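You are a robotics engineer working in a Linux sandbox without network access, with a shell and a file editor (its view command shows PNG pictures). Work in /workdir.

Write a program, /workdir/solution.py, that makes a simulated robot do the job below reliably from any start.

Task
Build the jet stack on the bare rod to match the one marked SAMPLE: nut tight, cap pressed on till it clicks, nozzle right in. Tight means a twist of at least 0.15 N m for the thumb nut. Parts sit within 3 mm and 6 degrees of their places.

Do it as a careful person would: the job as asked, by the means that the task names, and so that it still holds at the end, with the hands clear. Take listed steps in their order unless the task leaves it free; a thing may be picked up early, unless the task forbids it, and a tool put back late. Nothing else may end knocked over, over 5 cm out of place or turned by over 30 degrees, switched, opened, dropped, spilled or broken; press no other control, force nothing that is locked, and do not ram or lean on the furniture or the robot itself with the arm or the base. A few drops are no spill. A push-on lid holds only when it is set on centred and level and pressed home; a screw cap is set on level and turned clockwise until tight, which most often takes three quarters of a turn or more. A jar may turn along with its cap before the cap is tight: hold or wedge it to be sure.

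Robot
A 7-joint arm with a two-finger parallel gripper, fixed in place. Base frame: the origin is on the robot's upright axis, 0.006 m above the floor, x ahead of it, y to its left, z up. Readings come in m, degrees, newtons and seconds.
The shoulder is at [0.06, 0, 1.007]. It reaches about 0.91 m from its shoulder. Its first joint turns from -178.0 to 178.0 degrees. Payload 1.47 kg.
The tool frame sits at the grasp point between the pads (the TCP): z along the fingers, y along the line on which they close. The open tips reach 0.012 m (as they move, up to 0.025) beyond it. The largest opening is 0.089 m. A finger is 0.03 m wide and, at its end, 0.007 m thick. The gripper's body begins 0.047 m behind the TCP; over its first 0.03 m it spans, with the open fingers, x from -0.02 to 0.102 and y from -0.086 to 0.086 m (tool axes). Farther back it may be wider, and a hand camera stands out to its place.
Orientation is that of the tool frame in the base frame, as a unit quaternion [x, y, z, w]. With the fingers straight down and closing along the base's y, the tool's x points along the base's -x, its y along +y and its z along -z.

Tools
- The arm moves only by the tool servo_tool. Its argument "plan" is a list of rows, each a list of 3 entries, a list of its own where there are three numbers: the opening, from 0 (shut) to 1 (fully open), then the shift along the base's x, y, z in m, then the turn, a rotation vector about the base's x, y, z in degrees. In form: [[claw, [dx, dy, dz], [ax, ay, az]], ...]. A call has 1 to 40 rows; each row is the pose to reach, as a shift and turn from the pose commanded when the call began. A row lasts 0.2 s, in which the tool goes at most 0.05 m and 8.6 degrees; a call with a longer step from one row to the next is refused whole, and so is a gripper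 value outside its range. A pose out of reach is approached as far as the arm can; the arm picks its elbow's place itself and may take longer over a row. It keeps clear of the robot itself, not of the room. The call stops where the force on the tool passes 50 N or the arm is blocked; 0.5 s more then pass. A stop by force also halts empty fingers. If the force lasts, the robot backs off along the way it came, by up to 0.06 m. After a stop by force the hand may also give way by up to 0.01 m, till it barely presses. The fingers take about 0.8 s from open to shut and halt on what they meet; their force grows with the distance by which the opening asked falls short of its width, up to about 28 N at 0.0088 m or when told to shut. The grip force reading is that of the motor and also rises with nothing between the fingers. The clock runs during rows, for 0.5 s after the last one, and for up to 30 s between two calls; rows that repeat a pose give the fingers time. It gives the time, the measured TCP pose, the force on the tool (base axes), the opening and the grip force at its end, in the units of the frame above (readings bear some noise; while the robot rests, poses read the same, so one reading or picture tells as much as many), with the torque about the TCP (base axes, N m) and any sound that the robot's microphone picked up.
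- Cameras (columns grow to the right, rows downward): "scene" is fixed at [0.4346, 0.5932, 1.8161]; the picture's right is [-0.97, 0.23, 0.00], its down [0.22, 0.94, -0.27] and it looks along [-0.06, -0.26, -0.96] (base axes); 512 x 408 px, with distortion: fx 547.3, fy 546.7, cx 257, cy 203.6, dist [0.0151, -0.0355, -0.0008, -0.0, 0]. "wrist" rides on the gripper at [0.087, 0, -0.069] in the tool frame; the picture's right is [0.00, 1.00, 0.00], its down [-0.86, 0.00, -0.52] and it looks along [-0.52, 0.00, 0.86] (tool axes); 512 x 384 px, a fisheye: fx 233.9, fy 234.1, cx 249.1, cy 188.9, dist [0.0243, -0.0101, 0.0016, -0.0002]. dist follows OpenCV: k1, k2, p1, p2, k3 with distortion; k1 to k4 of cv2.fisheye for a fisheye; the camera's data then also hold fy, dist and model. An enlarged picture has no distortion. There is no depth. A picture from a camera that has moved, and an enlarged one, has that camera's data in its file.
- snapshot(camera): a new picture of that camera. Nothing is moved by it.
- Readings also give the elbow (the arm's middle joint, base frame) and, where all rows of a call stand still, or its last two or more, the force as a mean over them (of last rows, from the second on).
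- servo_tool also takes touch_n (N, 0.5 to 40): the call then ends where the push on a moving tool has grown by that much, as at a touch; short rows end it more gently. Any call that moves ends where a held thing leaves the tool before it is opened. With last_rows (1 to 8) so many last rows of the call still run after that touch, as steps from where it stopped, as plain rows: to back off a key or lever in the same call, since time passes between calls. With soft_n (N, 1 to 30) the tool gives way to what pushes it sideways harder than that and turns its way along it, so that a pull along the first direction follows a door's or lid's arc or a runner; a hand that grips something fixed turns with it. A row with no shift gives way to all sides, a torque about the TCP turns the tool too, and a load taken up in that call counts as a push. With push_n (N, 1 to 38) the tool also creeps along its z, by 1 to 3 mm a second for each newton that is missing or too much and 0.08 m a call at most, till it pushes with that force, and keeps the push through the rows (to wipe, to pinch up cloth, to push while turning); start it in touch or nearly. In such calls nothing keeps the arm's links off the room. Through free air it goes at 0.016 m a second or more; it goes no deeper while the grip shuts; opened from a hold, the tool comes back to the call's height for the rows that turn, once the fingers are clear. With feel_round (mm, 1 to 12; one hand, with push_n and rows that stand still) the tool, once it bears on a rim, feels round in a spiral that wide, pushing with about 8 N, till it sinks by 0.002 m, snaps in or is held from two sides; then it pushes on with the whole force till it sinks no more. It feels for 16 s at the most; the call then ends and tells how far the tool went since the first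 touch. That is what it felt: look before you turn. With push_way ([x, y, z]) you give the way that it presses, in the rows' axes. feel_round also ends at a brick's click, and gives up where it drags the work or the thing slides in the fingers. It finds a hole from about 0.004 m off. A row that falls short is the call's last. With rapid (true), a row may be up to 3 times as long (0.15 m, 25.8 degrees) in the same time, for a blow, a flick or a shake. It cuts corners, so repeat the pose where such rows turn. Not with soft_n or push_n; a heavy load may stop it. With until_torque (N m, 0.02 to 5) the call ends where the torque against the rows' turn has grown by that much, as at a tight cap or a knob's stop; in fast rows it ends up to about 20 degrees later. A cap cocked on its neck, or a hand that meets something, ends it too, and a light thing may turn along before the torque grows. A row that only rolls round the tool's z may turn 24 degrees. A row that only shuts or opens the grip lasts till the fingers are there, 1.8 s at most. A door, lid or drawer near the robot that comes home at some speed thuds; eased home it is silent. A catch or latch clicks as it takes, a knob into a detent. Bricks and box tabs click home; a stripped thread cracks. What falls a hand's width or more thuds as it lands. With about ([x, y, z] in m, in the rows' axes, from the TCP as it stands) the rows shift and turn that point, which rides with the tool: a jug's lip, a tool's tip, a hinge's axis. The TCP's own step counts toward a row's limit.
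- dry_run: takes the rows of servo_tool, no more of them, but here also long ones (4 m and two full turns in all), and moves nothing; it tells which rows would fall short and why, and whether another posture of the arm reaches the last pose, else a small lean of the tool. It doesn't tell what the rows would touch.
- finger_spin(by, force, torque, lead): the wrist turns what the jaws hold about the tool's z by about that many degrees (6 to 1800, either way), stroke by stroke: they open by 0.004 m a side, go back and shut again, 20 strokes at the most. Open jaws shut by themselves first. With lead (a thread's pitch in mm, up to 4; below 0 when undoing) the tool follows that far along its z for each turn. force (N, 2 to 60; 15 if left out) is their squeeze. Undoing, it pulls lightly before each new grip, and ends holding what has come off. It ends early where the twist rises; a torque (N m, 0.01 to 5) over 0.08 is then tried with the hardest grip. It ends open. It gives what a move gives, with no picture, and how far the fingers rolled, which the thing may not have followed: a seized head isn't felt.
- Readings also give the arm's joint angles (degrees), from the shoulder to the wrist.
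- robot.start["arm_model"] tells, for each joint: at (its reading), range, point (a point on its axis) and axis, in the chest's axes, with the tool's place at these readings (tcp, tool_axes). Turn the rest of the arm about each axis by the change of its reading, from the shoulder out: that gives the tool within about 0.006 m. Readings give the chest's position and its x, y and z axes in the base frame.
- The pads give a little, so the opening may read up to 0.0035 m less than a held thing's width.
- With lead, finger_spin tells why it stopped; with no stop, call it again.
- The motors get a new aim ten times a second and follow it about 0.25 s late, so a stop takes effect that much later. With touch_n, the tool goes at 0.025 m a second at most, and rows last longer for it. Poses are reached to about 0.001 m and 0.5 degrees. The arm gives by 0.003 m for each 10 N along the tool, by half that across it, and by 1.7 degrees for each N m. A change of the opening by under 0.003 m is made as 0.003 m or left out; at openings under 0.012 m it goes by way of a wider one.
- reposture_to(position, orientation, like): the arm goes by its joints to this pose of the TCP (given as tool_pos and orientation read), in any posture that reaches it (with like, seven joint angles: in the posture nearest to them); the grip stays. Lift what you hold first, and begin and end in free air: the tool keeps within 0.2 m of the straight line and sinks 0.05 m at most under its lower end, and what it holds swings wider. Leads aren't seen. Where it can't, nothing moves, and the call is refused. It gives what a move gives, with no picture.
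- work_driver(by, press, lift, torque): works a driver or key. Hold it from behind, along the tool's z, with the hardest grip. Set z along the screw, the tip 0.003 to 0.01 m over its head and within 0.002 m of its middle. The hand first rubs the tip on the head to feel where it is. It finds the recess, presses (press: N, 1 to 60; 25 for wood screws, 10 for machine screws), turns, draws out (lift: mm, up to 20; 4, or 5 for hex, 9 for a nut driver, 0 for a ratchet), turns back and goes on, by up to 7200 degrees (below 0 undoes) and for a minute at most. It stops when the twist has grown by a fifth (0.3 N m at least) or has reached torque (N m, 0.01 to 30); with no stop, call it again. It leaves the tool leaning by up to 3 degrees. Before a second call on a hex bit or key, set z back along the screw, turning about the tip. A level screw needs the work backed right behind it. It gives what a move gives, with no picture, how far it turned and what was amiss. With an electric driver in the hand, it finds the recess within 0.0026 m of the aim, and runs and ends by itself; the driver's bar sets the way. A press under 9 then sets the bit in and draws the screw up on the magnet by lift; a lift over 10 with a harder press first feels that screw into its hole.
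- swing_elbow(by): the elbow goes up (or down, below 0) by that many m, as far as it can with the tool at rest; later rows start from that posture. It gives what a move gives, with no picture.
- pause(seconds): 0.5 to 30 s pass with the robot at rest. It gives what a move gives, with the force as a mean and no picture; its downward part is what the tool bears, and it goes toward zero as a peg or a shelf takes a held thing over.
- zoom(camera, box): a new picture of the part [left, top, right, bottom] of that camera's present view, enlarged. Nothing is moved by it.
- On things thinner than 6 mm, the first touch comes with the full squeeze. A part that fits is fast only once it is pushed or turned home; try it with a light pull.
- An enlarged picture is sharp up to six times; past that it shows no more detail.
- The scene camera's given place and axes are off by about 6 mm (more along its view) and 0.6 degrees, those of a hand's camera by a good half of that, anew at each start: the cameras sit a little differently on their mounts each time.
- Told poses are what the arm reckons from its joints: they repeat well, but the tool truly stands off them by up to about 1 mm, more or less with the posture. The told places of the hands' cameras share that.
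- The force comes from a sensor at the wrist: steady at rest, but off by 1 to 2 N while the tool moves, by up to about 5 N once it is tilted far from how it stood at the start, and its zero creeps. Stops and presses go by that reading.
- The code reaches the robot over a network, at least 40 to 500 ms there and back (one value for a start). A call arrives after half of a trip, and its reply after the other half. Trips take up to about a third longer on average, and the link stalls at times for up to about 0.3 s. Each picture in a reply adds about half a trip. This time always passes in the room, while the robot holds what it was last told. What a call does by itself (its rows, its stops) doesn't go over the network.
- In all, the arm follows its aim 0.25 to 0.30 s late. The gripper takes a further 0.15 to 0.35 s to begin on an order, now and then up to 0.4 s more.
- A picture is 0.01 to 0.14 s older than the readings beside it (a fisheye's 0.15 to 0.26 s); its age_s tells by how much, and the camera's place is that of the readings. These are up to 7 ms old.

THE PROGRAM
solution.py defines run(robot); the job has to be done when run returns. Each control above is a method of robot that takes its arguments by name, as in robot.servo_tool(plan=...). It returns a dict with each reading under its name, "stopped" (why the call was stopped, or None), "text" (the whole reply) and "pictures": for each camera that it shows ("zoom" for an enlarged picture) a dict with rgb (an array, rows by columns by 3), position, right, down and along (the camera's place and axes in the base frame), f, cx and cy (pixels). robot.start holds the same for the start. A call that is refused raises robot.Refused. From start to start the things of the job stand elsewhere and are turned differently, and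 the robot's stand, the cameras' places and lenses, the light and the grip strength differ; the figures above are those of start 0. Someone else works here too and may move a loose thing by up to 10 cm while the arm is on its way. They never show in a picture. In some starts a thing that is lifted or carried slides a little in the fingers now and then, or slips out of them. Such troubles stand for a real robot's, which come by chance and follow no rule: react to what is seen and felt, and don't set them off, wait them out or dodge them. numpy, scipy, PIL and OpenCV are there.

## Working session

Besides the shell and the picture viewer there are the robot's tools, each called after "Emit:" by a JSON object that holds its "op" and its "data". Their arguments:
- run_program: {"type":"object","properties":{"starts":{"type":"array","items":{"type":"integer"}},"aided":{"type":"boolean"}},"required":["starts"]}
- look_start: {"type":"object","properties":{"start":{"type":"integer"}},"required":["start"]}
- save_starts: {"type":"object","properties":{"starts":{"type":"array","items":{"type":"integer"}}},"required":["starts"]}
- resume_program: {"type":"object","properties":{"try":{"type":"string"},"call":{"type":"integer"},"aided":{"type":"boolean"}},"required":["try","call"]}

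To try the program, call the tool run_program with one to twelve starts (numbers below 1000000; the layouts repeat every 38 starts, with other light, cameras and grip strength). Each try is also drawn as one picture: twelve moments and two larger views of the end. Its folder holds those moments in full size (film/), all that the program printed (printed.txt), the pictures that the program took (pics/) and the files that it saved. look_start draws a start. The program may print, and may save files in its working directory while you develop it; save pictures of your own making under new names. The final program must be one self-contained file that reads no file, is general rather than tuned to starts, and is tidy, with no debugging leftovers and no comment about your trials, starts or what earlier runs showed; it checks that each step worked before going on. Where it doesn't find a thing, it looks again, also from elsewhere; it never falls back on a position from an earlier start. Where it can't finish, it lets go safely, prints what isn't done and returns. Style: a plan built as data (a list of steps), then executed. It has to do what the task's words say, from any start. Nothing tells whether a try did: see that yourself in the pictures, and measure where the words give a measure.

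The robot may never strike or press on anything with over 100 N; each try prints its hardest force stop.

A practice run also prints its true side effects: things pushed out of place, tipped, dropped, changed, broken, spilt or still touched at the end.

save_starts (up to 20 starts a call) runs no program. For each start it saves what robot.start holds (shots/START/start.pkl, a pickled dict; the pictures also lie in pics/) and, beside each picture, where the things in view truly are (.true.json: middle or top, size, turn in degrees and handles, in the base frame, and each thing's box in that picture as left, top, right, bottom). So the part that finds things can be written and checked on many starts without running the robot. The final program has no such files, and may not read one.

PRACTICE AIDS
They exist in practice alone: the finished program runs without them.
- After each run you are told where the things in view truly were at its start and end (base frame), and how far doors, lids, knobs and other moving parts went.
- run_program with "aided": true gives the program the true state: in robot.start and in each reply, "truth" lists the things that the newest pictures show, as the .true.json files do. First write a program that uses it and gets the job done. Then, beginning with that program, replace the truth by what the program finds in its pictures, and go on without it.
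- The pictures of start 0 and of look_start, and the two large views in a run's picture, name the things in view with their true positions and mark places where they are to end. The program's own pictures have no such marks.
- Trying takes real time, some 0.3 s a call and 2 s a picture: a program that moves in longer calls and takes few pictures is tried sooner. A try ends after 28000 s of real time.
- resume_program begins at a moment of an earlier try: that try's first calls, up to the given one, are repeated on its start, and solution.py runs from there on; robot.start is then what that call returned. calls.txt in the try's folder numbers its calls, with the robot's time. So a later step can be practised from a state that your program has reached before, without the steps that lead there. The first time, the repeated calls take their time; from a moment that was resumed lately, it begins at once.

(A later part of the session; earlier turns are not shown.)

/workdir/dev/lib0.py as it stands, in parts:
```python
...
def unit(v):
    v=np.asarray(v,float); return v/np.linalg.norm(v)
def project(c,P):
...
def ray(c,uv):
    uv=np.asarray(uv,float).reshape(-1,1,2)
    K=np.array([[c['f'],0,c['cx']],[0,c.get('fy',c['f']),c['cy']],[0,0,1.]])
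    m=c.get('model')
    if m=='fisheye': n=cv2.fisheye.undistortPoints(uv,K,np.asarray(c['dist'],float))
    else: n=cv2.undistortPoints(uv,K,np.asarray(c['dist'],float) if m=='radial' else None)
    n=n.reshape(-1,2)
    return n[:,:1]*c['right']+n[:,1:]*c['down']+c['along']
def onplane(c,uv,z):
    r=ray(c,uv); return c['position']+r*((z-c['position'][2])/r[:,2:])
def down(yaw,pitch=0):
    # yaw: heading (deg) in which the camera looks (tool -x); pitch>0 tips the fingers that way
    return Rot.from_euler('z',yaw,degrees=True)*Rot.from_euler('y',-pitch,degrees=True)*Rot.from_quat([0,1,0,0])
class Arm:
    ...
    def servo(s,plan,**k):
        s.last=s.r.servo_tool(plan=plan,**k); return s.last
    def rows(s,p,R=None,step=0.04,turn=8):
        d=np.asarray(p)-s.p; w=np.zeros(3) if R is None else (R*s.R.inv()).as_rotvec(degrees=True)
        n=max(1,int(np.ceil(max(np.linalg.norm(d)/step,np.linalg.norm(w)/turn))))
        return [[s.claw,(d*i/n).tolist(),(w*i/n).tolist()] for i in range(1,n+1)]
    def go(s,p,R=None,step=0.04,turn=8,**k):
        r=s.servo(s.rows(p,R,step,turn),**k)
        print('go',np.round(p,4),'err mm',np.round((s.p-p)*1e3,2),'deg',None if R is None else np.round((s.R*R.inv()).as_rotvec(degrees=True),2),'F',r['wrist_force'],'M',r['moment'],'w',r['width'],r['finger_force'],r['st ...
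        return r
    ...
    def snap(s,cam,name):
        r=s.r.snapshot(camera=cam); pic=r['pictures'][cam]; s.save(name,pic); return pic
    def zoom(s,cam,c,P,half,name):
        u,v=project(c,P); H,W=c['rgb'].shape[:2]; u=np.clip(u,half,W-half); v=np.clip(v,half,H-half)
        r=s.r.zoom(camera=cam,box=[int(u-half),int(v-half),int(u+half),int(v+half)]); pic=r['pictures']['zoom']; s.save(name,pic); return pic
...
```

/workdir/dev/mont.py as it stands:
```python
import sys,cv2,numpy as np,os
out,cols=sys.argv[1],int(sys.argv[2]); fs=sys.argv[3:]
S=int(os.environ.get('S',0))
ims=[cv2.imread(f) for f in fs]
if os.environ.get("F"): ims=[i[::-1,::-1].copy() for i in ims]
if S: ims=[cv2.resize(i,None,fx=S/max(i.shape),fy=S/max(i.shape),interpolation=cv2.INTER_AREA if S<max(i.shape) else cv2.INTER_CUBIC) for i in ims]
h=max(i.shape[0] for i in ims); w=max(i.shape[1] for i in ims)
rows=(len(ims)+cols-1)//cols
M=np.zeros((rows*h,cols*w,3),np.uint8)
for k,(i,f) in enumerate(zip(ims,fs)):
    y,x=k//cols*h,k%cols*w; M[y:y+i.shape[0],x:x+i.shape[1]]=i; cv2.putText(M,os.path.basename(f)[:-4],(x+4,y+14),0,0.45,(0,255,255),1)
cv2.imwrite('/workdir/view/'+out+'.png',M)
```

```bash
cd /workdir; cd $(ls -d runs/* | tail -1); pwd; head -30 printed.txt | cut -c1-100; grep -A1 TOUCH printed.txt; python3 ../../dev/mont.py a 4 h0.png h0z.png h0zz.png h0zzc.png h1z.png h1zzc.png h1zzh.png h2z.png 2>&1 | tail -1; F=1 python3 ../../dev/mont.py b 3 pz*.png b_port_z.png 2>&1 | tail -1
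```

```text
/workdir/runs/006_start0
rep [56.2, -7.7, -3.7, 112.0, -99.6, 37.9, -0.3] [0.0699, 0.0079, 1.3041] 3.7 [-0.3  0.7 -0.6]
grip 0 0.0 22.6 [-0.4, -0.1, -0.4] None
rep [48.2, -7.8, 3.6, 112.0, -98.9, 37.1, 90.0] [0.066, 0.0109, 1.3039] 10.9 [-0.4  0.3 -0.2]
grip 0.5 0.0444 0.1 [-0.1, 0.0, -0.4] None
grip 1 0.0888 0.1 [-0.1, 0.0, -0.6] None
rep [42.5, -8.0, 8.5, 112.0, -98.7, 35.9, -90.0] [0.0629, 0.0131, 1.304] 21.8 [-0.2 -0.7  0.7]
rep [31.8, -5.2, 9.2, 109.0, 0.8, 76.2, 134.7] [0.0769, 0.0201, 1.3032] 28.4 [-0.7 -0.2 -0.2]
go [0.3993 0.2998 0.97  ] err mm [1.1 0.5 0.9] deg None F [0.2, 0.0, -0.1] M [-0.01, 0.02, 0.0] w 0.
    [31.5, -2.9, 9.8, 119.6, 0.5, 63.4, 135.0]
go [0.47  0.324 0.97 ] err mm [-0.1 -0.5 -0.9] deg [ 0.05  0.24 -0.2 ] F [-0.3, 0.4, 0.0] M [-0.05, 
    [27.6, -0.1, 3.2, 123.2, 34.2, 44.9, 102.9]
go [0.4656 0.3205 0.8224] err mm [-0.06  0.03 -0.09] deg [-0.05 -0.23  0.01] F [0.1, 0.5, -0.2] M [-
go [0.4655 0.3205 0.97  ] err mm [-0.2 -0.2  0. ] deg None F [-0.3, 0.4, -0.7] M [-0.01, -0.04, -0.0
    [31.3, -1.4, -0.3, 124.7, 34.2, 44.4, 102.7]
go [0.533 0.407 0.97 ] err mm [0.1 0.6 0.3] deg [ 0.03 -0.15  0.03] F [-0.3, 0.2, -0.1] M [-0.03, -0
    [33.4, 17.6, 1.4, 101.2, 30.5, 46.5, 110.2]
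go [0.5286 0.4035 0.8234] err mm [-0.76 -0.37 -0.09] deg [-0.13  0.15  0.19] F [0.0, 0.2, -0.2] M [-
go [0.5278 0.4031 0.97  ] err mm [ 0.8 -0.2  0.1] deg None F [0.1, 0.6, -0.3] M [-0.07, 0.01, 0.01] 
    [33.2, 16.5, 1.6, 102.6, 30.5, 46.4, 110.1]
go [0.447 0.475 0.97 ] err mm [ 0.5 -0.1  0.9] deg [-0.14 -0.13 -0.05] F [-0.1, 0.0, 0.0] M [-0.02, 
    [41.8, 13.3, 5.0, 108.1, 27.1, 39.0, 122.1]
go [0.4426 0.4715 0.8254] err mm [ 0.14  0.43 -0.79] deg [0.3  0.05 0.17] F [0.3, 0.0, -0.1] M [0.02
go [0.4427 0.4719 0.97  ] err mm [-1.3  0.  -0.6] deg None F [0.0, 0.8, -0.3] M [-0.08, -0.01, -0.01
    [41.7, 12.3, 5.2, 109.8, 28.0, 38.3, 121.4]
go [0.618 0.306 0.97 ] err mm [1.  0.2 0.2] deg [0.38 0.17 0.03] F [0.1, -0.1, 0.1] M [0.0, 0.02, 0.
    [22.4, 23.7, -1.9, 91.1, 32.8, 57.0, 98.4]
go [0.6136 0.3025 0.8254] err mm [ 0.04 -0.07  1.11] deg [-0.31 -0.35 -0.44] F [-0.2, 0.4, 0.1] M [-
go [0.6136 0.3024 0.97  ] err mm [-0.6  0.7 -1.5] deg None F [-0.1, 0.5, 0.0] M [-0.06, -0.02, 0.0] 
    [22.8, 22.3, -2.0, 93.4, 32.2, 55.6, 98.8]
go [0.724 0.357 0.97 ] err mm [ 0.  -0.9  0.9] deg [-0.13  0.15  0.19] F [-0.2, 0.5, 0.3] M [-0.08, 
TOUCH 1 0.0888 [0.5448 0.3403 0.7462]
t: 83.0
--
TOUCH 0.85 0.0756 [0.5459 0.3403 0.751 ]
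[0.5459, 0.3402, 0.751] [0.1, -0.1, 0.5]
--
TOUCH 0.7 0.0628 [0.5453 0.3404 0.7545]
[0.5454, 0.3404, 0.7545] [-0.2, -0.2, 0.3]
--
TOUCH 0.55 0.0488 [0.5449 0.3398 0.7572]
[0.545, 0.3398, 0.7572] [0.1, -0.2, 0.5]
--
TOUCH 0.4 0.0355 [0.5448 0.3403 0.7584]
[0.545, 0.3404, 0.7583] [0.0, -0.3, 0.0]
--
TOUCH 0.25 0.0228 [0.5446 0.3399 0.7593]
[0.5447, 0.3398, 0.7593] [0.3, -0.1, 0.0]
--
TOUCH 0.1 0.0092 [0.5448 0.3392 0.7591]
[0.5449, 0.3392, 0.7591] [0.2, 0.1, 0.3]
--
TOUCH 0 0.0 [0.545  0.3401 0.7584]
t: 146.5
```

View /workdir/view/a.png

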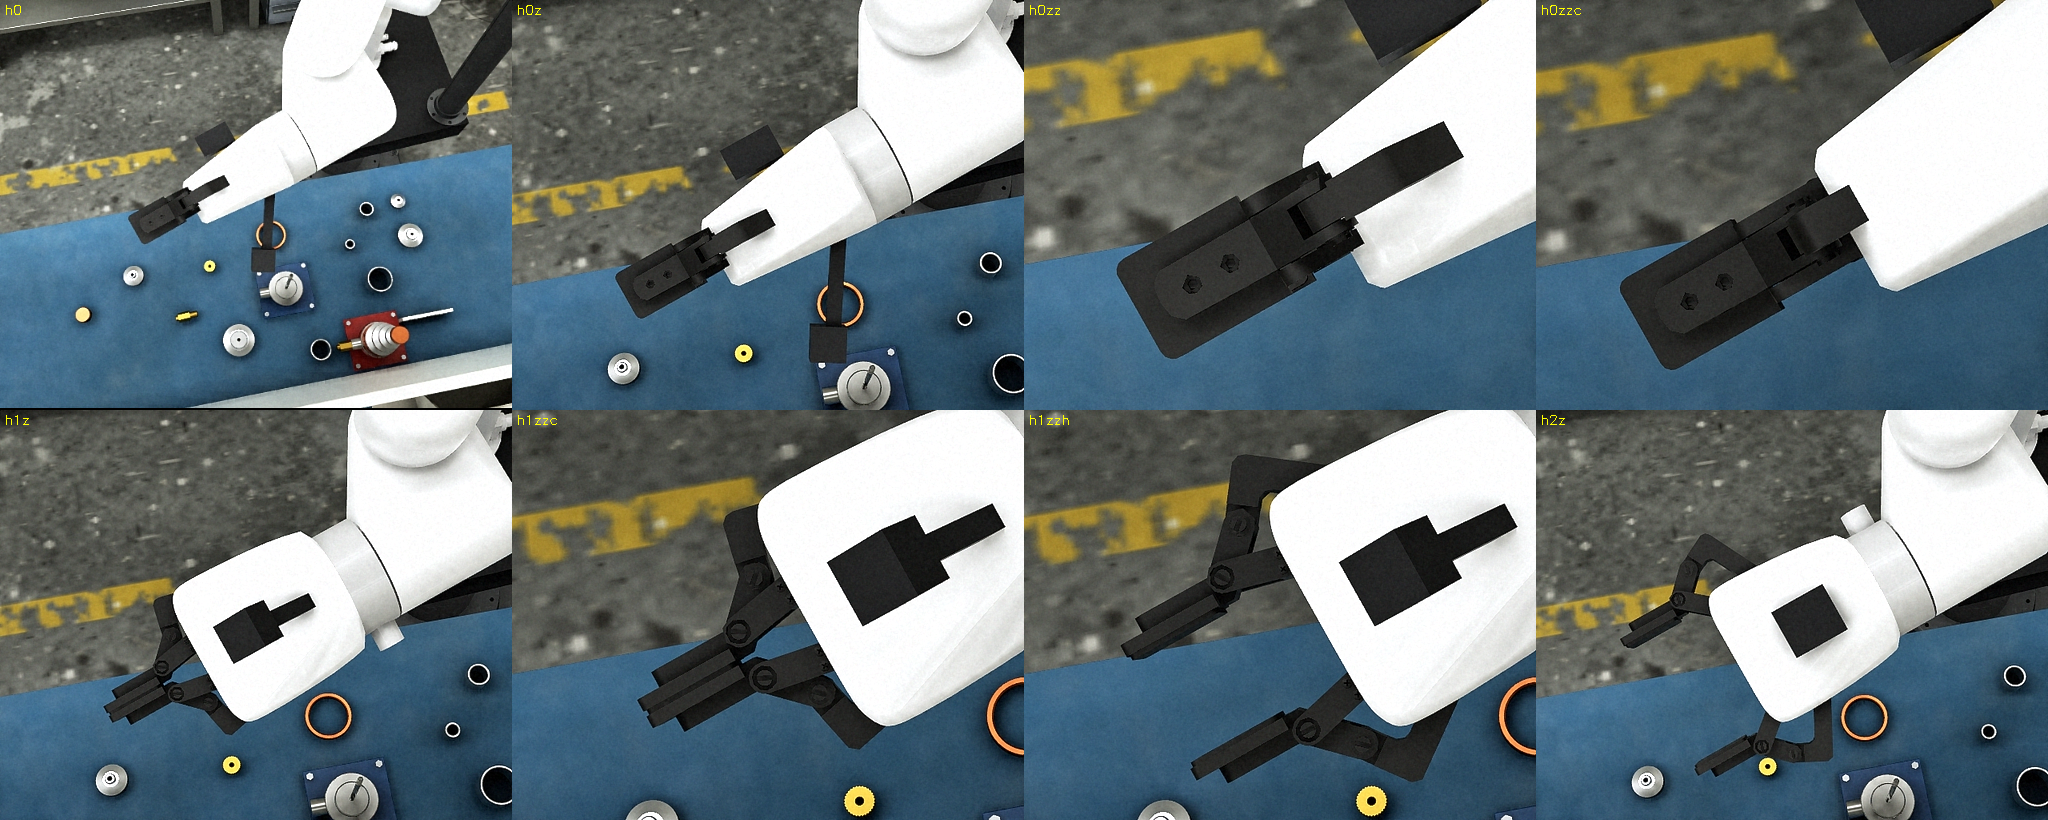

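View /workdir/view/b.png

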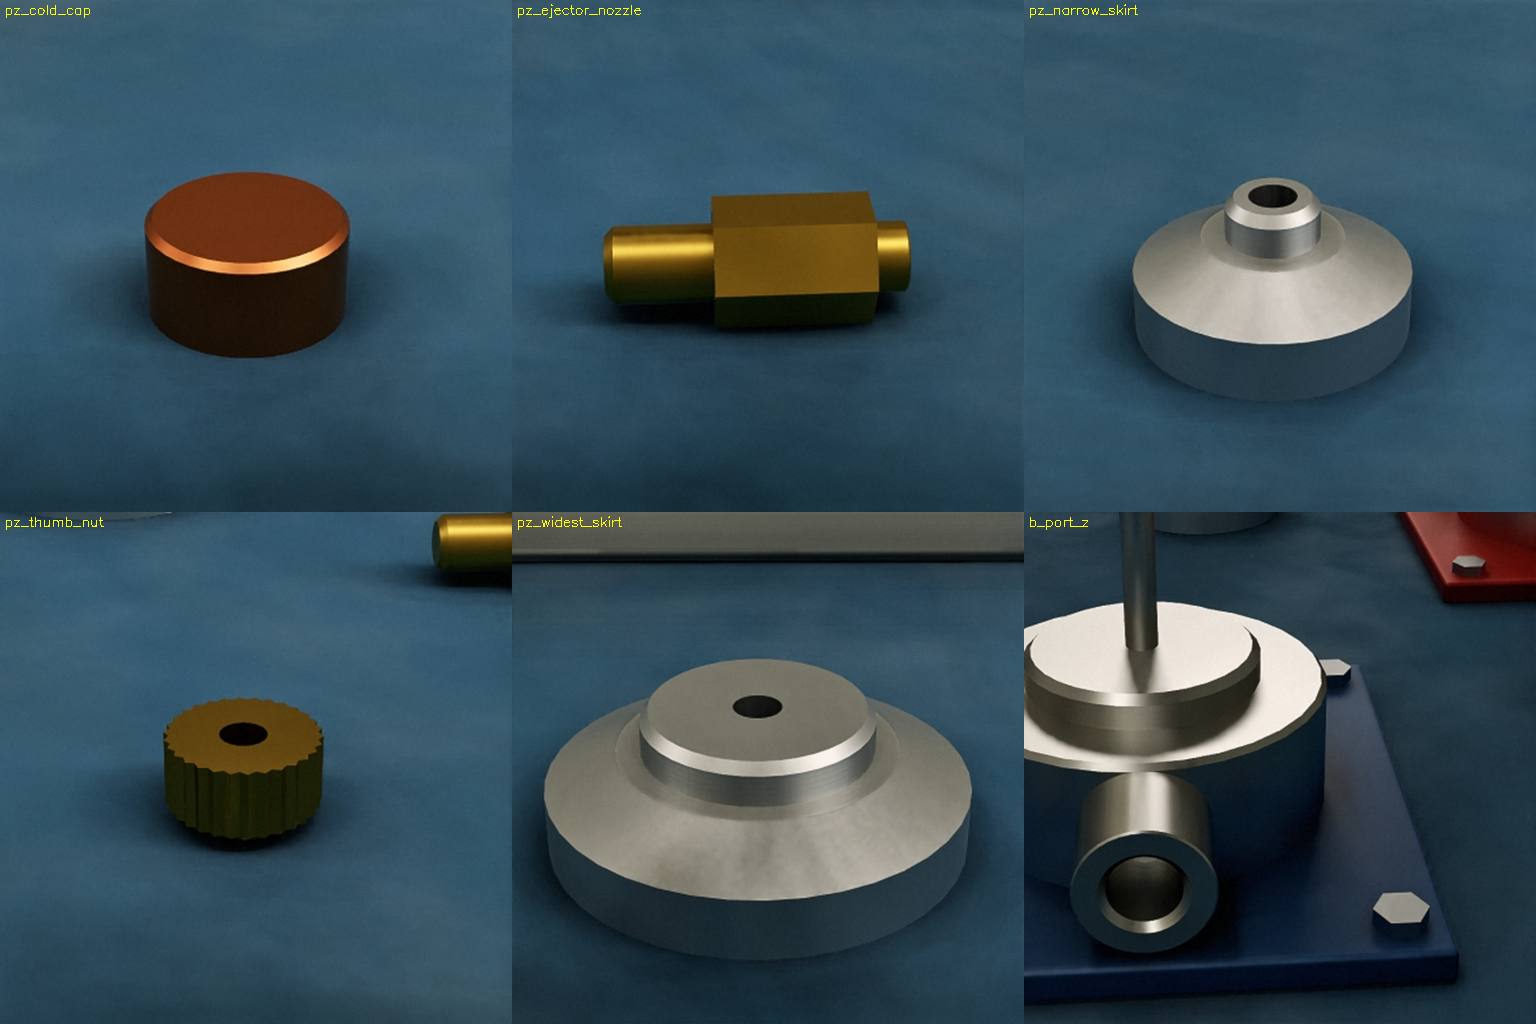

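```bash
cd /workdir; cat > dev/m1.py <<'E'
import sys; sys.path.insert(0,'/workdir/dev')
from lib0 import *
np.set_printoptions(precision=1,suppress=True)
def L(n,r='006_start0'): return pickle.load(open(f'/workdir/runs/{r}/{n}.pkl','rb'))
def tool(c,uv,ax):
    R=Rot.from_quat(c['tool_q']); o=R.inv().apply(c['position']-c['tool_pos']); d=R.inv().apply(ray(c,uv))
    return (o+d*(-o[ax]/d[:,ax:ax+1]))*1e3
c=L('h0z')
pts=dict(tipA=(615,268),tipB=(640,320),palmA=(702,224),palmB=(736,285),box1=(721,152),box2=(767,125),box3=(737,178),bodyA=(828,127),flA=(862,107),flB=(912,202),cam1=(809,324),cam2=(809,361),cam3=(846,362),cam4=(847,325),l6=(1024,145),l6b=(858,0))
for k,v in pts.items(): print(k,tool(c,[(v[0]-512,v[1])],1)[0])
c=L('h1zzh')
pts=dict(tipA=(1121,646),tipA2=(1130,660),tipB=(1191,765),tipB2=(1200,783),knA=(1232,457),knB=(1424,778),palmA=(1270,520),palmB=(1395,725),pivA=(1205,575),pivB=(1308,746),f=(1201,598))
for k,v in pts.items(): print(k,tool(c,[(v[0]-1024,v[1]-410)],0)[0])
c=L('h2z')
pts=dict(bA=(1829,535),bB=(1898,650),con=(1858,505),con2=(1841,516),palmA=(1709,603),palmB=(1785,722))
for k,v in pts.items(): print(k,tool(c,[(v[0]-1536,v[1]-410)],0)[0])
c=L('h0')
pts=dict(a=(390,130),b=(396,112),c=(363,42),d=(284,110),e=(285,50))
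for k,v in pts.items(): print(k,tool(c,[v],1)[0])
E
python3 dev/m1.py
```

```text
tipA [-12.9   0.   32.4]
tipB [26.2  0.  35. ]
palmA [-10.7   0.  -33.5]
palmB [ 36.9   0.  -33.6]
box1 [-47.3   0.  -68.5]
box2 [ -48.5    0.  -104.9]
box3 [-26.7   0.  -69.5]
bodyA [ -27.4    0.  -140.8]
flA [ -28.2    0.  -167.9]
flB [  45.4    0.  -167. ]
cam1 [ 84.6   0.  -64.3]
cam2 [107.   0. -52.]
cam3 [120.    0.  -73.9]
cam4 [ 98.    0.  -86.8]
l6 [  48.3    0.  -254.3]
l6b [ -93.4    0.  -200.5]
tipA [ 0.  19.9 40.7]
tipA2 [ 0.  13.5 40.3]
tipB [  0.  -34.1  39.6]
tipB2 [  0. -42.  40.]
knA [  0.   64.  -32.9]
knB [  0.  -82.9 -37.9]
palmA [  0.   35.3 -34. ]
palmB [  0. -59. -38.]
pivA [ 0.  28.6 -1.3]
pivB [  0.  -49.7  -4. ]
f [ 0.  21.5  4.4]
bA [   0.   -36.1 -128.2]
bB [   0.    55.5 -131.8]
con [   0.   -44.6 -155.4]
con2 [   0.   -43.5 -141.6]
palmA [  0.  -34.7 -34.3]
palmB [  0.   61.1 -40.1]
a [  45.5    0.  -258.6]
b [  31.5    0.  -273.7]
c [ -52.1    0.  -277.8]
d [ -28.7    0.  -167.2]
e [ -84.5    0.  -199. ]
```

```bash
cd /workdir; cat >> dev/lib0.py <<'E'
class Kin:
    def __init__(s,start):
        m=start['arm_model']; C=np.array(start['chest axes']).T; o=np.array(start['chest position'])
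        s.at=np.array(m['at']); s.lim=np.array(m['range']); s.pt=np.array(m['point'])@C.T+o
        s.ax=np.array([unit(a) for a in np.array(m['axis'])@C.T]); s.tcp=C@m['tcp']+o; s.R0=C@np.array(m['tool_axes']).T
    def fk(s,q):
        Rs=Rot.from_rotvec(s.ax*np.radians(np.asarray(q)-s.at)[:,None]).as_matrix()
        R=np.eye(3); t=np.zeros(3); P=[];A=[]
        for i in range(7):
            P.append(R@s.pt[i]+t); A.append(R@s.ax[i]); t=t+R@(s.pt[i]-Rs[i]@s.pt[i]); R=R@Rs[i]
        return R@s.tcp+t,R@s.R0,np.array(P),np.array(A)
    def ik(s,p,R):
        R=R.as_matrix(); w=p-R[:,2]*0.25
        q=np.array([np.degrees(np.arctan2(w[1],w[0]-0.06)),15,0,100,0,65,0.])
        R1=s.fk(q)[1]; q[6]=np.degrees(np.arctan2(R1[:,1]@R[:,0],R1[:,0]@R[:,0])); fr=[0,1,3,4,5,6]
        for it in range(40):
            p1,R1,P,A=s.fk(q); e=np.r_[p-p1,0.3*Rot.from_matrix(R@R1.T).as_rotvec()]
            if np.abs(e).max()<1e-4: break
            J=np.c_[np.cross(A,p1-P),0.3*A].T[:,fr]
            d=np.degrees(np.linalg.solve(J.T@J+1e-4*np.eye(6),J.T@e)); q[fr]+=d*min(1,25/np.abs(d).max())
        else: return None
        q=(q+180)%360-180
        return q
def rep(a,p,R):
    if not hasattr(a,'k'): a.k=Kin(a.r.start)
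    p=np.array(p,float); q=a.k.ik(p,R)
    if q is None or (q<a.k.lim[:,0]+2).any() or (q>a.k.lim[:,1]-2).any(): print('no ik',q); return False
    try: a.last=a.r.reposture_to(position=p.tolist(),orientation=R.as_quat().tolist(),like=q.tolist())
    except a.r.Refused as e: print('refused',e,q.round()); return False
    print('rep',q.round(1),a.last['joint angles'],a.last['t'],np.round((a.p-p)*1e3,2),'fk',np.round((a.k.fk(a.last['joint angles'])[0]-a.p)*1e3,1),a.last['stopped']); return True
E
cat > dev/e3.py <<'E'
def run(robot):
    a=Arm(robot); T={t['name']:np.array(t['centre']) for t in robot.start['truth']}
    z=0.734; B=np.array([0.336,0.484,z])
    rep(a,[0.4,0.3,1.05],down(86))
    p=np.array([0.42,0.33,1.0]); R=down(100,35)
    for i in range(4): a.go(p,R)
    for i in range(3): a.servo([[1,[0,0,0],[0,0,0]]]); print('zero',a.p,a.last['orientation'])
    for d in (0.0002,0.0002,0.0005,0.001,0.002,0.004,0.008,0.016,0.03,-0.0002,-0.0005,-0.001,-0.002,-0.004,-0.008,-0.016,-0.03):
        p0,R0=a.p,a.R; n=int(abs(d)/0.003)+1; a.servo([[1,[0,0,d*(i+1)/n],[0,0,0]] for i in range(n)]); print('dz',d,np.round((a.p-p0)*1e3,1),np.round((a.R*R0.inv()).as_rotvec(degrees=True),2))
    k=0
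    for yaw,tilt in ((90,0),(90,35),(130,35),(170,35),(170,0),(170,-20),(230,0),(-30,0),(-10,35),(30,35),(30,0)):
        R=down(yaw,tilt); f=np.array([np.cos(np.radians(yaw)),np.sin(np.radians(yaw)),0]); l=np.cross([0,0,1],f)
        if not rep(a,B+[0,0,0.30],R): continue
        for off in ((0,0,0.245),(-0.04,0.03,0.245),(0,-0.04,0.245))+(((-0.02,0,0.245),(-0.02,0,0.12)) if tilt==35 else ()):
            a.servo(a.rows(B+f*off[0]+l*off[1]+[0,0,off[2]],R)); 
            if a.last['stopped']: print(a.last['stopped'])
            if off==(-0.02,0,0.245): continue
            c=a.snap('wrist',f'c{k:02d}_w')
            a.zoom('wrist',c,B+[0,0,0.03],48 if off[2]>.2 else 85,f'c{k:02d}_b')
            if off[2]>.2: a.zoom('wrist',c,B+[0,0,0.185],42,f'c{k:02d}_t')
            k+=1
        a.servo(a.rows([*a.p[:2],z+0.3]))
E
cat dev/lib0.py dev/e3.py > solution.py
```

```text
(no output)
```

Emit:
{"op": "run_program", "data": {"starts": [0], "aided": true}}

```text
start 0: the program ran to its end; ended at 206 s after 199 calls; force stops 0; side effects: none; picture: runs/007_start0/film.png
truly, at the start (base frame, m): splash ring middle [0.337, 0.352, 0.739], turned 84.0 degrees; widest chimney middle [0.157, 0.491, 0.75], turned -150.0 degrees; widest skirt middle [0.447, 0.535, 0.744], turned -155.0 degrees; wide chimney middle [0.303, 0.589, 0.748], turned -175.0 degrees; wide skirt middle [0.066, 0.42, 0.744], turned -11.0 degrees; narrow chimney middle [0.139, 0.35, 0.747], turned -159.0 degrees; narrow skirt middle [0.618, 0.366, 0.744], turned -126.0 degrees; narrowest chimney middle [0.192, 0.41, 0.746], turned 67.0 degrees; narrowest skirt middle [0.067, 0.345, 0.741], turned 87.0 degrees; ejector nozzle middle [0.533, 0.467, 0.742], turned 0.0 degrees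; thumb nut middle [0.47, 0.384, 0.741], turned 54.0 degrees; cold cap middle [0.724, 0.417, 0.741], turned -17.0 degrees
truly, at the end (base frame, m): splash ring middle [0.337, 0.352, 0.739], turned 84.0 degrees; widest chimney middle [0.157, 0.491, 0.75], turned -150.0 degrees; widest skirt middle [0.447, 0.535, 0.744], turned -155.0 degrees; wide chimney middle [0.303, 0.589, 0.748], turned -175.0 degrees; wide skirt middle [0.066, 0.42, 0.744], turned -11.0 degrees; narrow chimney middle [0.139, 0.35, 0.747], turned -159.0 degrees; narrow skirt middle [0.618, 0.366, 0.744], turned -126.0 degrees; narrowest chimney middle [0.192, 0.41, 0.746], turned 67.0 degrees; narrowest skirt middle [0.067, 0.345, 0.741], turned 87.0 degrees; ejector nozzle middle [0.533, 0.467, 0.742], turned 0.0 degrees; thumb nut middle [0.47, 0.384, 0.741], turned 54.0 degrees; cold cap middle [0.724, 0.417, 0.741], turned -17.0 degrees
] deg [-0.06 -0.02  0.03] F [-0.1, 0.4, 0.0] M [-0.05, -0.01, 0.0] w 0.0888 0.1 None t 11.7
zero [0.4196 0.3293 0.9991] [0.73, -0.613, -0.23, -0.194]
zero [0.4196 0.3293 0.999 ] [0.73, -0.613, -0.23, -0.194]
zero [0.4196 0.3293 0.999 ] [0.73, -0.613, -0.23, -0.194]
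dz 0.0002 [0.  0.  0.1] [0. 0. 0.]
dz 0.0002 [0.2 0.6 0.9] [-0.03  0.02 -0.08]
dz 0.0005 [-0.2  0.3  0. ] [ 0.03 -0.02  0.08]
dz 0.001 [0.1 0.3 1.2] [0. 0. 0.]
dz 0.002 [-0.1 -0.2  1.9] [0. 0. 0.]
dz 0.004 [0.4 0.  4. ] [0. 0. 0.]
dz 0.008 [-0.1 -0.5  8.3] [-0.11  0.04  0.1 ]
dz 0.016 [-0.1  0.3 16. ] [ 0.11 -0.04 -0.1 ]
dz 0.03 [-0.2  0.2 29.7] [0. 0. 0.]
dz -0.0002 [ 0.2 -0.1 -0.1] [0. 0. 0.]
dz -0.0005 [-0.1  0.   0.1] [0. 0. 0.]
dz -0.001 [ 0.3  0.  -1.8] [-0.11  0.04  0.1 ]
dz -0.002 [-0.2  0.1 -1.8] [ 0.11 -0.04 -0.1 ]
dz -0.004 [ 0.3 -0.2 -3.8] [-0.11  0.04  0.1 ]
dz -0.008 [ 0.   0.1 -7.9] [0. 0. 0.]
dz -0.016 [ -0.3  -0.2 -16.1] [ 0.11 -0.04 -0.1 ]
dz -0.03 [  0.1  -0.1 -30.7] [-0.11  0.04  0.1 ]
rep [ 60.3  15.7   0.   86.   -0.   78.3 150.3] [60.7, 15.6, -0.6, 86.2, 0.4, 78.1, 150.1] 43.6 [-0.1  0.   0.1] fk [ 0.1 -0.2 -0. ] None
rep [ 55.4  -3.4   0.  121.1  32.7  37.  123.4] [52.6, -3.4, 2.8, 121.1, 32.7, 37.0, 123.6] 56.1 [-0.1  0.1  0. ] fk [ 0.2 -0.3 -0.6] None
rep [ 47.4  10.    0.  100.2  37.4  69.4  84. ] [49.3, 10.1, -2.2, 100.0, 37.9, 69.8, 83.6] 73.7 [0.1 0.2 0.7] fk [ 0.5 -0.4 -0.3] None
rep [ 47.2  31.4   0.   66.6  29.4 101.2  58.1] [45.8, 31.4, 2.3, 66.6, 28.2, 100.8, 58.7] 91.0 [ 0.  -0.4 -0.1] fk [ 0.3  0.4 -0.4] None
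rep [60.3 15.7  0.  86.  -0.  78.3 70.3] [61.5, 15.7, -1.4, 86.2, 0.3, 78.1, 70.1] 108.2 [0.1 0.  0. ] fk [-0.1 -0.2 -0.9] None
rep [ 67.9  11.2   0.   94.9 -20.7  70.8  84.3] [69.3, 11.2, -1.6, 95.1, -20.4, 70.5, 83.9] 120.3 [-0.2  0.  -0.5] fk [ 0.2 -0.3 -0.5] None
rep [60.3 15.8  0.  86.  -0.  78.3 10.3] [58.4, 15.6, 2.2, 86.2, -0.4, 78.2, 10.6] 133.8 [-0.6 -0.3  0.4] fk [ 0.1 -0.2 -0.4] None
rep [ 60.3  15.7   0.   86.   -0.   78.3 -89.7] [57.1, 15.8, 3.9, 85.9, -1.1, 78.5, -89.0] 147.5 [-0.3 -0.3  0.1] fk [-0.4  0.   0. ] None
rep [ 73.2  10.3   0.   99.8 -37.3  69.9 -83.5] [72.2, 10.4, 1.2, 99.5, -37.6, 70.1, -83.3] 160.0 [-0.2  0.4  0.1] fk [0.4 0.4 0.7] None
rep [  65.4   -3.3    0.   120.8  -33.    37.5 -122.5] [64.2, -3.2, 1.1, 120.8, -33.0, 37.5, -122.6] 177.4 [0.4 0.1 0.2] fk [ 0.1 -0.3 -0.9] None
rep [  60.3   15.7    0.    86.    -0.    78.3 -149.7] [55.2, 15.8, 6.0, 86.2, -1.6, 78.1, -148.5] 194.8 [ 0.3 -0.2 -0.7] fk [ 0.1 -0.1 -0.5] None
```

```bash
cd /workdir; cd $(ls -d runs/* | tail -1); pwd;  F=1 S=400 python3 ../../dev/mont.py a 5 c00_?.png c03_?.png c06_?.png c14_?.png c15_?.png c18_[bt].png 2>&1 | tail -1
```

```text
/workdir/runs/007_start0
```

View /workdir/view/a.png

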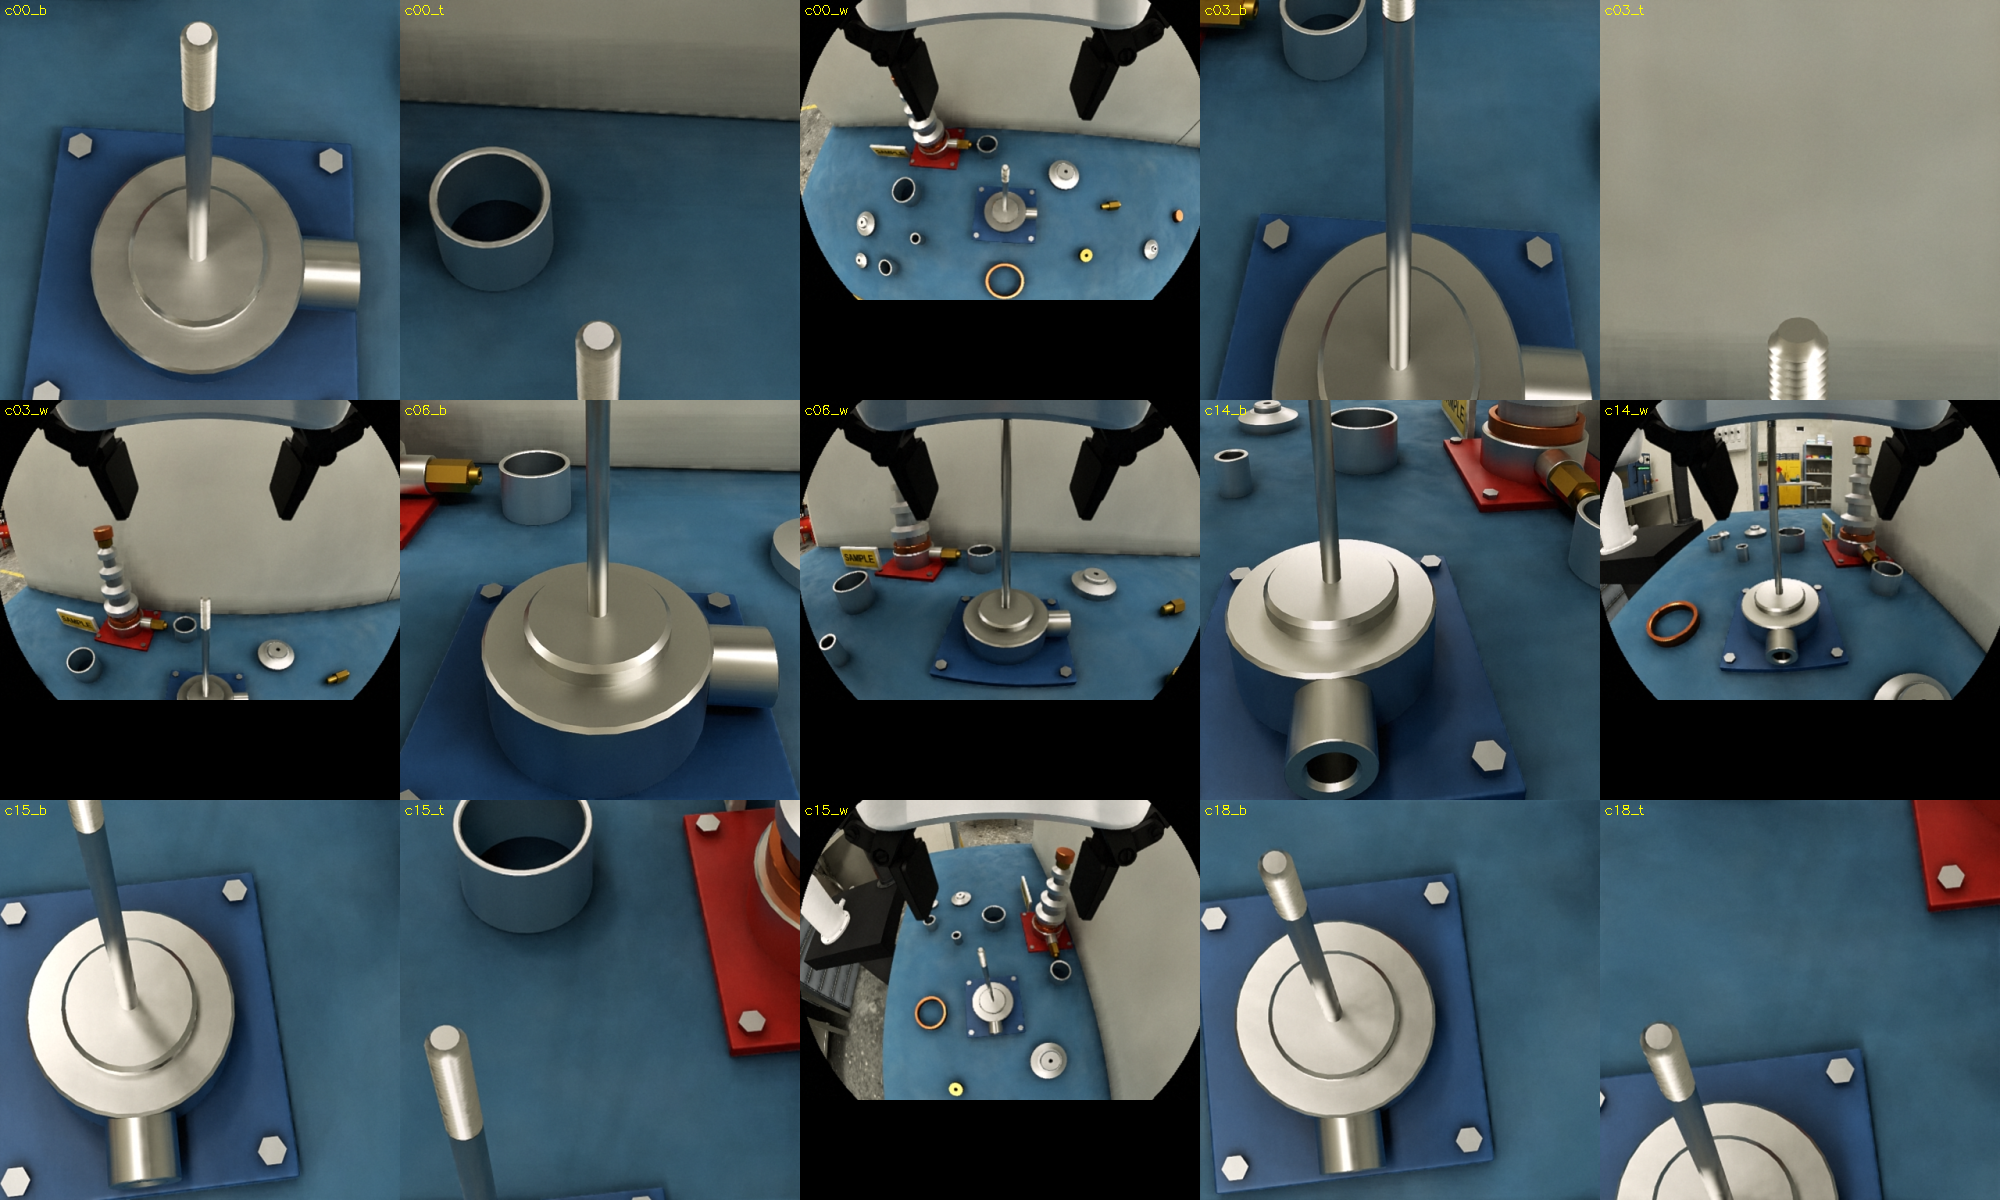

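```bash
cd /workdir/runs/007_start0; head -6 printed.txt; python3 - <<'E'
import sys; sys.path.insert(0,'/workdir/dev')
from lib0 import *
for k in (0,1,2,3,6,14):
  for s in 'bt':
    try: c=pickle.load(open(f'c{k:02d}_{s}.pkl','rb'))
    except: continue
    w=pickle.load(open(f'c{k:02d}_w.pkl','rb'))
    R=Rot.from_quat(c['tool_q'])
    print(k,s,c['f'],c['cx'],c['cy'],project(w,w['position']+c['along']).round(2),(R.inv().apply(w['position']-w['tool_pos'])*1e3).round(2),R.inv().apply([w['right'],w['along']]).round(4).tolist())
E
```

```text
rep [ 41.4  -5.1   0.  108.9  -0.   76.2 135.4] [38.3, -5.1, 2.9, 108.9, 0.4, 76.2, 135.0] 6.4 [ 0.3 -0.2 -0.1] fk [-0.2  0.1  0.1] None
go [0.42 0.33 1.  ] err mm [-0.2  0.6 -0.3] deg [ 0.12 -0.03  0.11] F [-0.1, 0.7, 0.4] M [-0.12, -0.01, 0.0] w 0.0888 0.0 None t 8.3
go [0.42 0.33 1.  ] err mm [-0.3  0.4 -0.3] deg [ 0.05 -0.06 -0.06] F [-0.4, 0.5, 0.1] M [-0.07, -0.03, -0.02] w 0.0888 0.0 None t 9.5
go [0.42 0.33 1.  ] err mm [ 0.3 -0.7  1.4] deg [-0.06 -0.02  0.03] F [-0.3, 0.2, 0.0] M [-0.03, -0.04, -0.03] w 0.0888 0.0 None t 10.6
go [0.42 0.33 1.  ] err mm [-0.5 -0.6 -1.1] deg [-0.06 -0.02  0.03] F [-0.1, 0.4, 0.0] M [-0.05, -0.01, 0.0] w 0.0888 0.1 None t 11.7
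zero [0.4196 0.3293 0.9991] [0.73, -0.613, -0.23, -0.194]
0 b 1141.4 256.5 559.9 [249.1  188.95] [ 86.79   0.2  -69.51] [[0.0007, 1.0, 0.0025], [-0.5174, -0.0017, 0.8558]]
0 t 1388.6 256.6 193.5 [249.1  188.95] [ 86.79   0.2  -69.51] [[0.0007, 1.0, 0.0025], [-0.5174, -0.0017, 0.8558]]
1 b 1175.8 381.9 417.9 [249.12 188.83] [ 86.2   -0.2  -69.74] [[-0.0004, 1.0, -0.0005], [-0.5168, 0.0002, 0.8562]]
1 t 1280.3 491.8 -66.7 [249.12 188.83] [ 86.2   -0.2  -69.74] [[-0.0004, 1.0, -0.0005], [-0.5168, 0.0002, 0.8562]]
2 b 1105.0 80.5 563.2 [249.08 188.95] [ 86.9    0.68 -69.38] [[0.0003, 1.0, 0.0011], [-0.5168, -0.0007, 0.8561]]
2 t 1298.0 -99.6 200.4 [249.08 188.95] [ 86.9    0.68 -69.38] [[0.0003, 1.0, 0.0011], [-0.5168, -0.0007, 0.8561]]
3 b 817.4 256.3 853.0 [249.04 188.99] [ 87.36   0.25 -69.47] [[0.0011, 1.0, 0.0024], [-0.5156, -0.0015, 0.8569]]
3 t 1370.3 256.2 433.1 [249.06 188.97] [ 87.36   0.25 -69.47] [[0.0011, 1.0, 0.0024], [-0.5156, -0.0015, 0.8569]]
6 b 594.6 259.4 423.5 [249.11 188.85] [ 86.16   0.2  -69.79] [[0.0021, 1.0, 0.0011], [-0.5154, 0.0001, 0.857]]
14 b 596.1 256.2 420.5 [249.05 188.86] [ 85.95   0.24 -69.23] [[-0.0008, 1.0001, -0.0018], [-0.5151, 0.0012, 0.8571]]
```

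```bash
cd /workdir; cat > dev/m2.py <<'E'
import sys,glob; sys.path.insert(0,'/workdir/dev')
from lib0 import *
from scipy.optimize import least_squares
np.set_printoptions(precision=2,suppress=True,linewidth=160)
def L(n,r='007_start0'): return pickle.load(open(f'/workdir/runs/{r}/{n}.pkl','rb'))
def mp(x,y): return (511-((x%400)+.5)*512/400+.5, 511-((y%400)+.5)*512/400+.5)
def tri(obs):
    A=np.zeros((3,3));b=np.zeros(3)
    for n,uv in obs:
        c=L(n); d=unit(ray(c,[mp(*uv)])[0]); M=np.eye(3)-np.outer(d,d); A+=M; b+=M@c['position']
    return np.linalg.solve(A,b)
tip=tri([('c00_b',(199,33)),('c03_t',(1798,331)),('c18_t',(1658,1035))]); print('tip',tip*1e3)
b1=tri([('c00_b',(331,160)),('c06_b',(718,600)),('c14_b',(1489,755)),('c15_b',(272,1150))])
b2=tri([('c00_b',(80,146)),('c06_b',(491,590)),('c14_b',(1430,561)),('c15_b',(234,890))])
print(b1*1e3,b2*1e3,np.linalg.norm(b1-b2))
ctr=(b1+b2)/2+np.cross(b1-b2,[0,0,1])/2; print(ctr*1e3)
bolts=np.array([b1,b2,2*ctr-b1,2*ctr-b2]); bolts[:,2]=ctr[2]
obs=[]
for f in sorted(glob.glob('/workdir/runs/007_start0/c*_b.pkl')):
    c=pickle.load(open(f,'rb')); im=c['rgb'].astype(float)
    for i,P in enumerate(bolts):
        g=np.arange(-60,61)*0.00015; X,Y=np.meshgrid(g,g); W=np.dstack([X,Y,0*X])+P
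        uv=project(c,W).astype(np.float32)
        if uv.min()<0 or uv.max()>511: continue
        if unit(c['position']-P)[2]<0.75: continue
        pat=cv2.remap(im[...,0].astype(np.float32),uv[...,0],uv[...,1],cv2.INTER_LINEAR)
        m=(pat>pat[55:66,55:66].mean()*0.6).astype(np.uint8); n,l,st,ce=cv2.connectedComponentsWithStats(m); k=l[60,60]
        ar=st[k,4]*0.15**2
        if k and 55<ar<75: obs.append((f[-9:-4],c,i,project(c,P+np.r_[(ce[k]-60)*0.00015,0]),ar))
print(len(obs),np.median([o[4] for o in obs]))
def cam(c,x,mode):
    if mode=='cam': Rc=np.c_[c['right'],c['down'],c['along']]; pc=c['position']
    else:
        R=Rot.from_quat(c['tool_q']).as_matrix(); Rc=R@np.c_[[0,1,0],[-.8563,0,-.5165],[-.5165,0,.8563]]; pc=c['tool_pos']+R@[.0868,0,-.0695]
    R2=Rc@Rot.from_rotvec(x[3:6]).as_matrix(); d=dict(c); d.update(position=pc+Rc@x[:3],right=R2[:,0],down=R2[:,1],along=R2[:,2],f=c['f']*(1+x[11])); return d
def res(x,mode):
    r=[]
    for n,c,i,uv,_ in obs:
        a=x[9]+i*np.pi/2; P=x[6:9]+x[10]*np.array([np.cos(a),np.sin(a),0]); d=cam(c,x,mode)
        r.append((onplane(d,[uv],P[2])[0]-P)[:2]*1e3)
    return np.ravel(r)
for mode in ('tool','cam'):
    s=least_squares(res,np.r_[np.zeros(6),ctr,np.arctan2(*(b1-ctr)[1::-1]),0.058,0],args=(mode,),loss='soft_l1',f_scale=0.3,x_scale=0.001)
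    print(mode,s.x*1e3,'rms',s.fun.std())
r=s.fun.reshape(-1,2)
for n in sorted({o[0] for o in obs}): print(n,r[[o[0]==n for o in obs]].ravel())
E
python3 dev/m2.py
```

```text
tip [336.17 462.25 916.62]
[384.97 500.73 738.91] [294.47 505.78 739.44] 0.09063893660667291
[337.2  458.   739.18]
56 57.3075
tool [ -0.97   1.86   5.59   1.97   1.39  -0.72 336.63 459.97 743.24 723.71  62.18   0.88] rms 0.37575067032954573
cam [ -1.24   0.55   5.44   0.12   1.31  -0.33 337.14 459.62 742.61 724.38  62.24   0.49] rms 0.13702023546432457
c00_b [0.07 0.19 0.02 0.12]
c01_b [-0.22 -0.18 -0.12 -0.25]
c02_b [-0.16 -0.01 -0.2  -0.05]
c03_b [ 0.17 -0.02  0.22 -0.07]
c04_b [-0.12 -0.06 -0.07 -0.11]
c05_b [-0.05 -0.05 -0.02 -0.09]
c08_b [-0.22 -0.04 -0.06 -0.03]
c09_b [-0.02  0.1 ]
c11_b [ 0.19 -0.18]
c12_b [-0.18  0.09]
c13_b [0.2  0.09]
c14_b [-0.21  0.03]
c15_b [0.05 0.14 0.08 0.14]
c16_b [-0.02 -0.07  0.13 -0.07]
c17_b [0.02 0.13 0.1  0.12]
c18_b [ 0.29 -0.04  0.17 -0.1 ]
c19_b [-0.14  0.06 -0.2   0.04]
c20_b [-0.08  0.08 -0.16  0.07]
c21_b [-0.19 -0.09 -0.23 -0.08]
c22_b [-0.04 -0.1   0.08 -0.09]
c23_b [0.07 0.28 0.06 0.28]
c24_b [0.22 0.09 0.   0.14]
c25_b [-0.1  -0.01 -0.17  0.06]
c26_b [ 0.38 -0.02  0.2  -0.03]
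c27_b [ 0.22 -0.09]
c28_b [ 0.22 -0.12]
c29_b [-0.    0.09]
c30_b [-0.06  0.14]
c31_b [-0.37  0.03]
c32_b [0.15 0.06 0.01 0.02]
c35_b [-0.11 -0.2  -0.11 -0.22]
c36_b [ 0.13 -0.    0.05 -0.01]
c37_b [ 0.1  -0.02  0.08 -0.03]
```

```bash
cd /workdir; cat > dev/e4.py <<'E'
def run(robot):
    a=Arm(robot); T={t['name']:np.array(t['centre']) for t in robot.start['truth']}
    z=0.734; B=np.array([0.3371,0.4596,z])
    rep(a,[0.4,0.3,1.05],down(86))
    T['port']=B+[0.04,0,0.022]; T['port2']=T['port']
    Y={'splash ring':100,'widest chimney':110,'widest skirt':120,'wide chimney':150,'wide skirt':130,'narrow chimney':130,'narrow skirt':86,'narrowest chimney':110,'narrowest skirt':140,'ejector nozzle':110,'thumb nut':86,'cold cap':70,'port':150,'port2':90}
    def cp(P,yaw,tilt,elev,d):
        R=down(yaw,tilt); e,y=np.radians([elev,yaw])
        return P+d*np.array([-np.cos(e)*np.cos(y),-np.cos(e)*np.sin(y),np.sin(e)])-R.apply([.087,0,-.069]),R
    for n,yaw in Y.items():
        V=[(0,75,0.2),(15,45,0.19),(33,22,0.19)] if 'port' not in n else [(20,45,0.25),(35,35,0.19),(35,20,0.19)]
        p,R=cp(T[n],yaw,*V[0])
        if not rep(a,[*p[:2],1.0],R): continue
        for i,v in enumerate(V):
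            a.servo(a.rows(*cp(T[n],yaw,*v)))
            if a.last['stopped']: print(n,a.last['stopped'])
            nm=n.replace(' ','_')+str(i)
            c=a.snap('wrist','w_'+nm); a.zoom('wrist',c,T[n],48,'z_'+nm)
        a.servo(a.rows([*a.p[:2],1.0]))
    S=np.array([0.19,0.60,z])
    p,R=cp(S+[0,0,.1],100,45,5,0.22); rep(a,[*p[:2],1.0],R); a.servo(a.rows(p,R))
    c=a.snap('wrist','w_sample')
    for i,h in enumerate((0.04,0.10,0.16)): a.zoom('wrist',c,S+[0,0,h],50,f'z_sample{i}')
    a.zoom('wrist',c,S+[0,0,.1],115,f'z_sample3')
E
cat dev/lib0.py dev/e4.py > solution.py; sed -i "s/print('rep',q/0 and print('rep',q/" solution.py
```

```text
(no output)
```

Emit:
{"op": "run_program", "data": {"starts": [0], "aided": true}}

```text
start 0: the program ran to its end; ended at 153 s after 129 calls; force stops 3, the hardest at 94 N; side effects: none; picture: runs/008_start0/film.png
truly, at the start (base frame, m): splash ring middle [0.337, 0.352, 0.739], turned 84.0 degrees; widest chimney middle [0.157, 0.491, 0.75], turned -150.0 degrees; widest skirt middle [0.447, 0.535, 0.744], turned -155.0 degrees; wide chimney middle [0.303, 0.589, 0.748], turned -175.0 degrees; wide skirt middle [0.066, 0.42, 0.744], turned -11.0 degrees; narrow chimney middle [0.139, 0.35, 0.747], turned -159.0 degrees; narrow skirt middle [0.618, 0.366, 0.744], turned -126.0 degrees; narrowest chimney middle [0.192, 0.41, 0.746], turned 67.0 degrees; narrowest skirt middle [0.067, 0.345, 0.741], turned 87.0 degrees; ejector nozzle middle [0.533, 0.467, 0.742], turned 0.0 degrees; thumb nut middle [0.47, 0.384, 0.741], turned 54.0 degrees; cold cap middle [0.724, 0.417, 0.741], turned -17.0 degrees
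truly, at the end (base frame, m): splash ring middle [0.337, 0.352, 0.739], turned 84.0 degrees; widest chimney middle [0.157, 0.491, 0.75], turned -150.0 degrees; widest skirt middle [0.447, 0.535, 0.744], turned -155.0 degrees; wide chimney middle [0.303, 0.589, 0.748], turned -175.0 degrees; wide skirt middle [0.066, 0.42, 0.744], turned -11.0 degrees; narrow skirt middle [0.618, 0.366, 0.744], turned -126.0 degrees; narrowest chimney middle [0.192, 0.41, 0.746], turned 67.0 degrees; narrowest skirt middle [0.067, 0.345, 0.741], turned 87.0 degrees; ejector nozzle middle [0.533, 0.467, 0.742], turned 0.0 degrees; thumb nut middle [0.47, 0.384, 0.741], turned 54.0 degrees; cold cap middle [0.724, 0.417, 0.741], turned -17.0 degrees; leaflet middle [0.031, 0.785, 0.867], turned 176.0 degrees
wide chimney stopped in row 3: the force on the tool passed its limit at 50 N (the readings are from after the stop); the commanded pose is now the measured one
wide chimney stopped in row 3: the force on the tool passed its limit at 52 N (the readings are from after the stop); the commanded pose is now the measured one
no ik None
no ik None
no ik None
```

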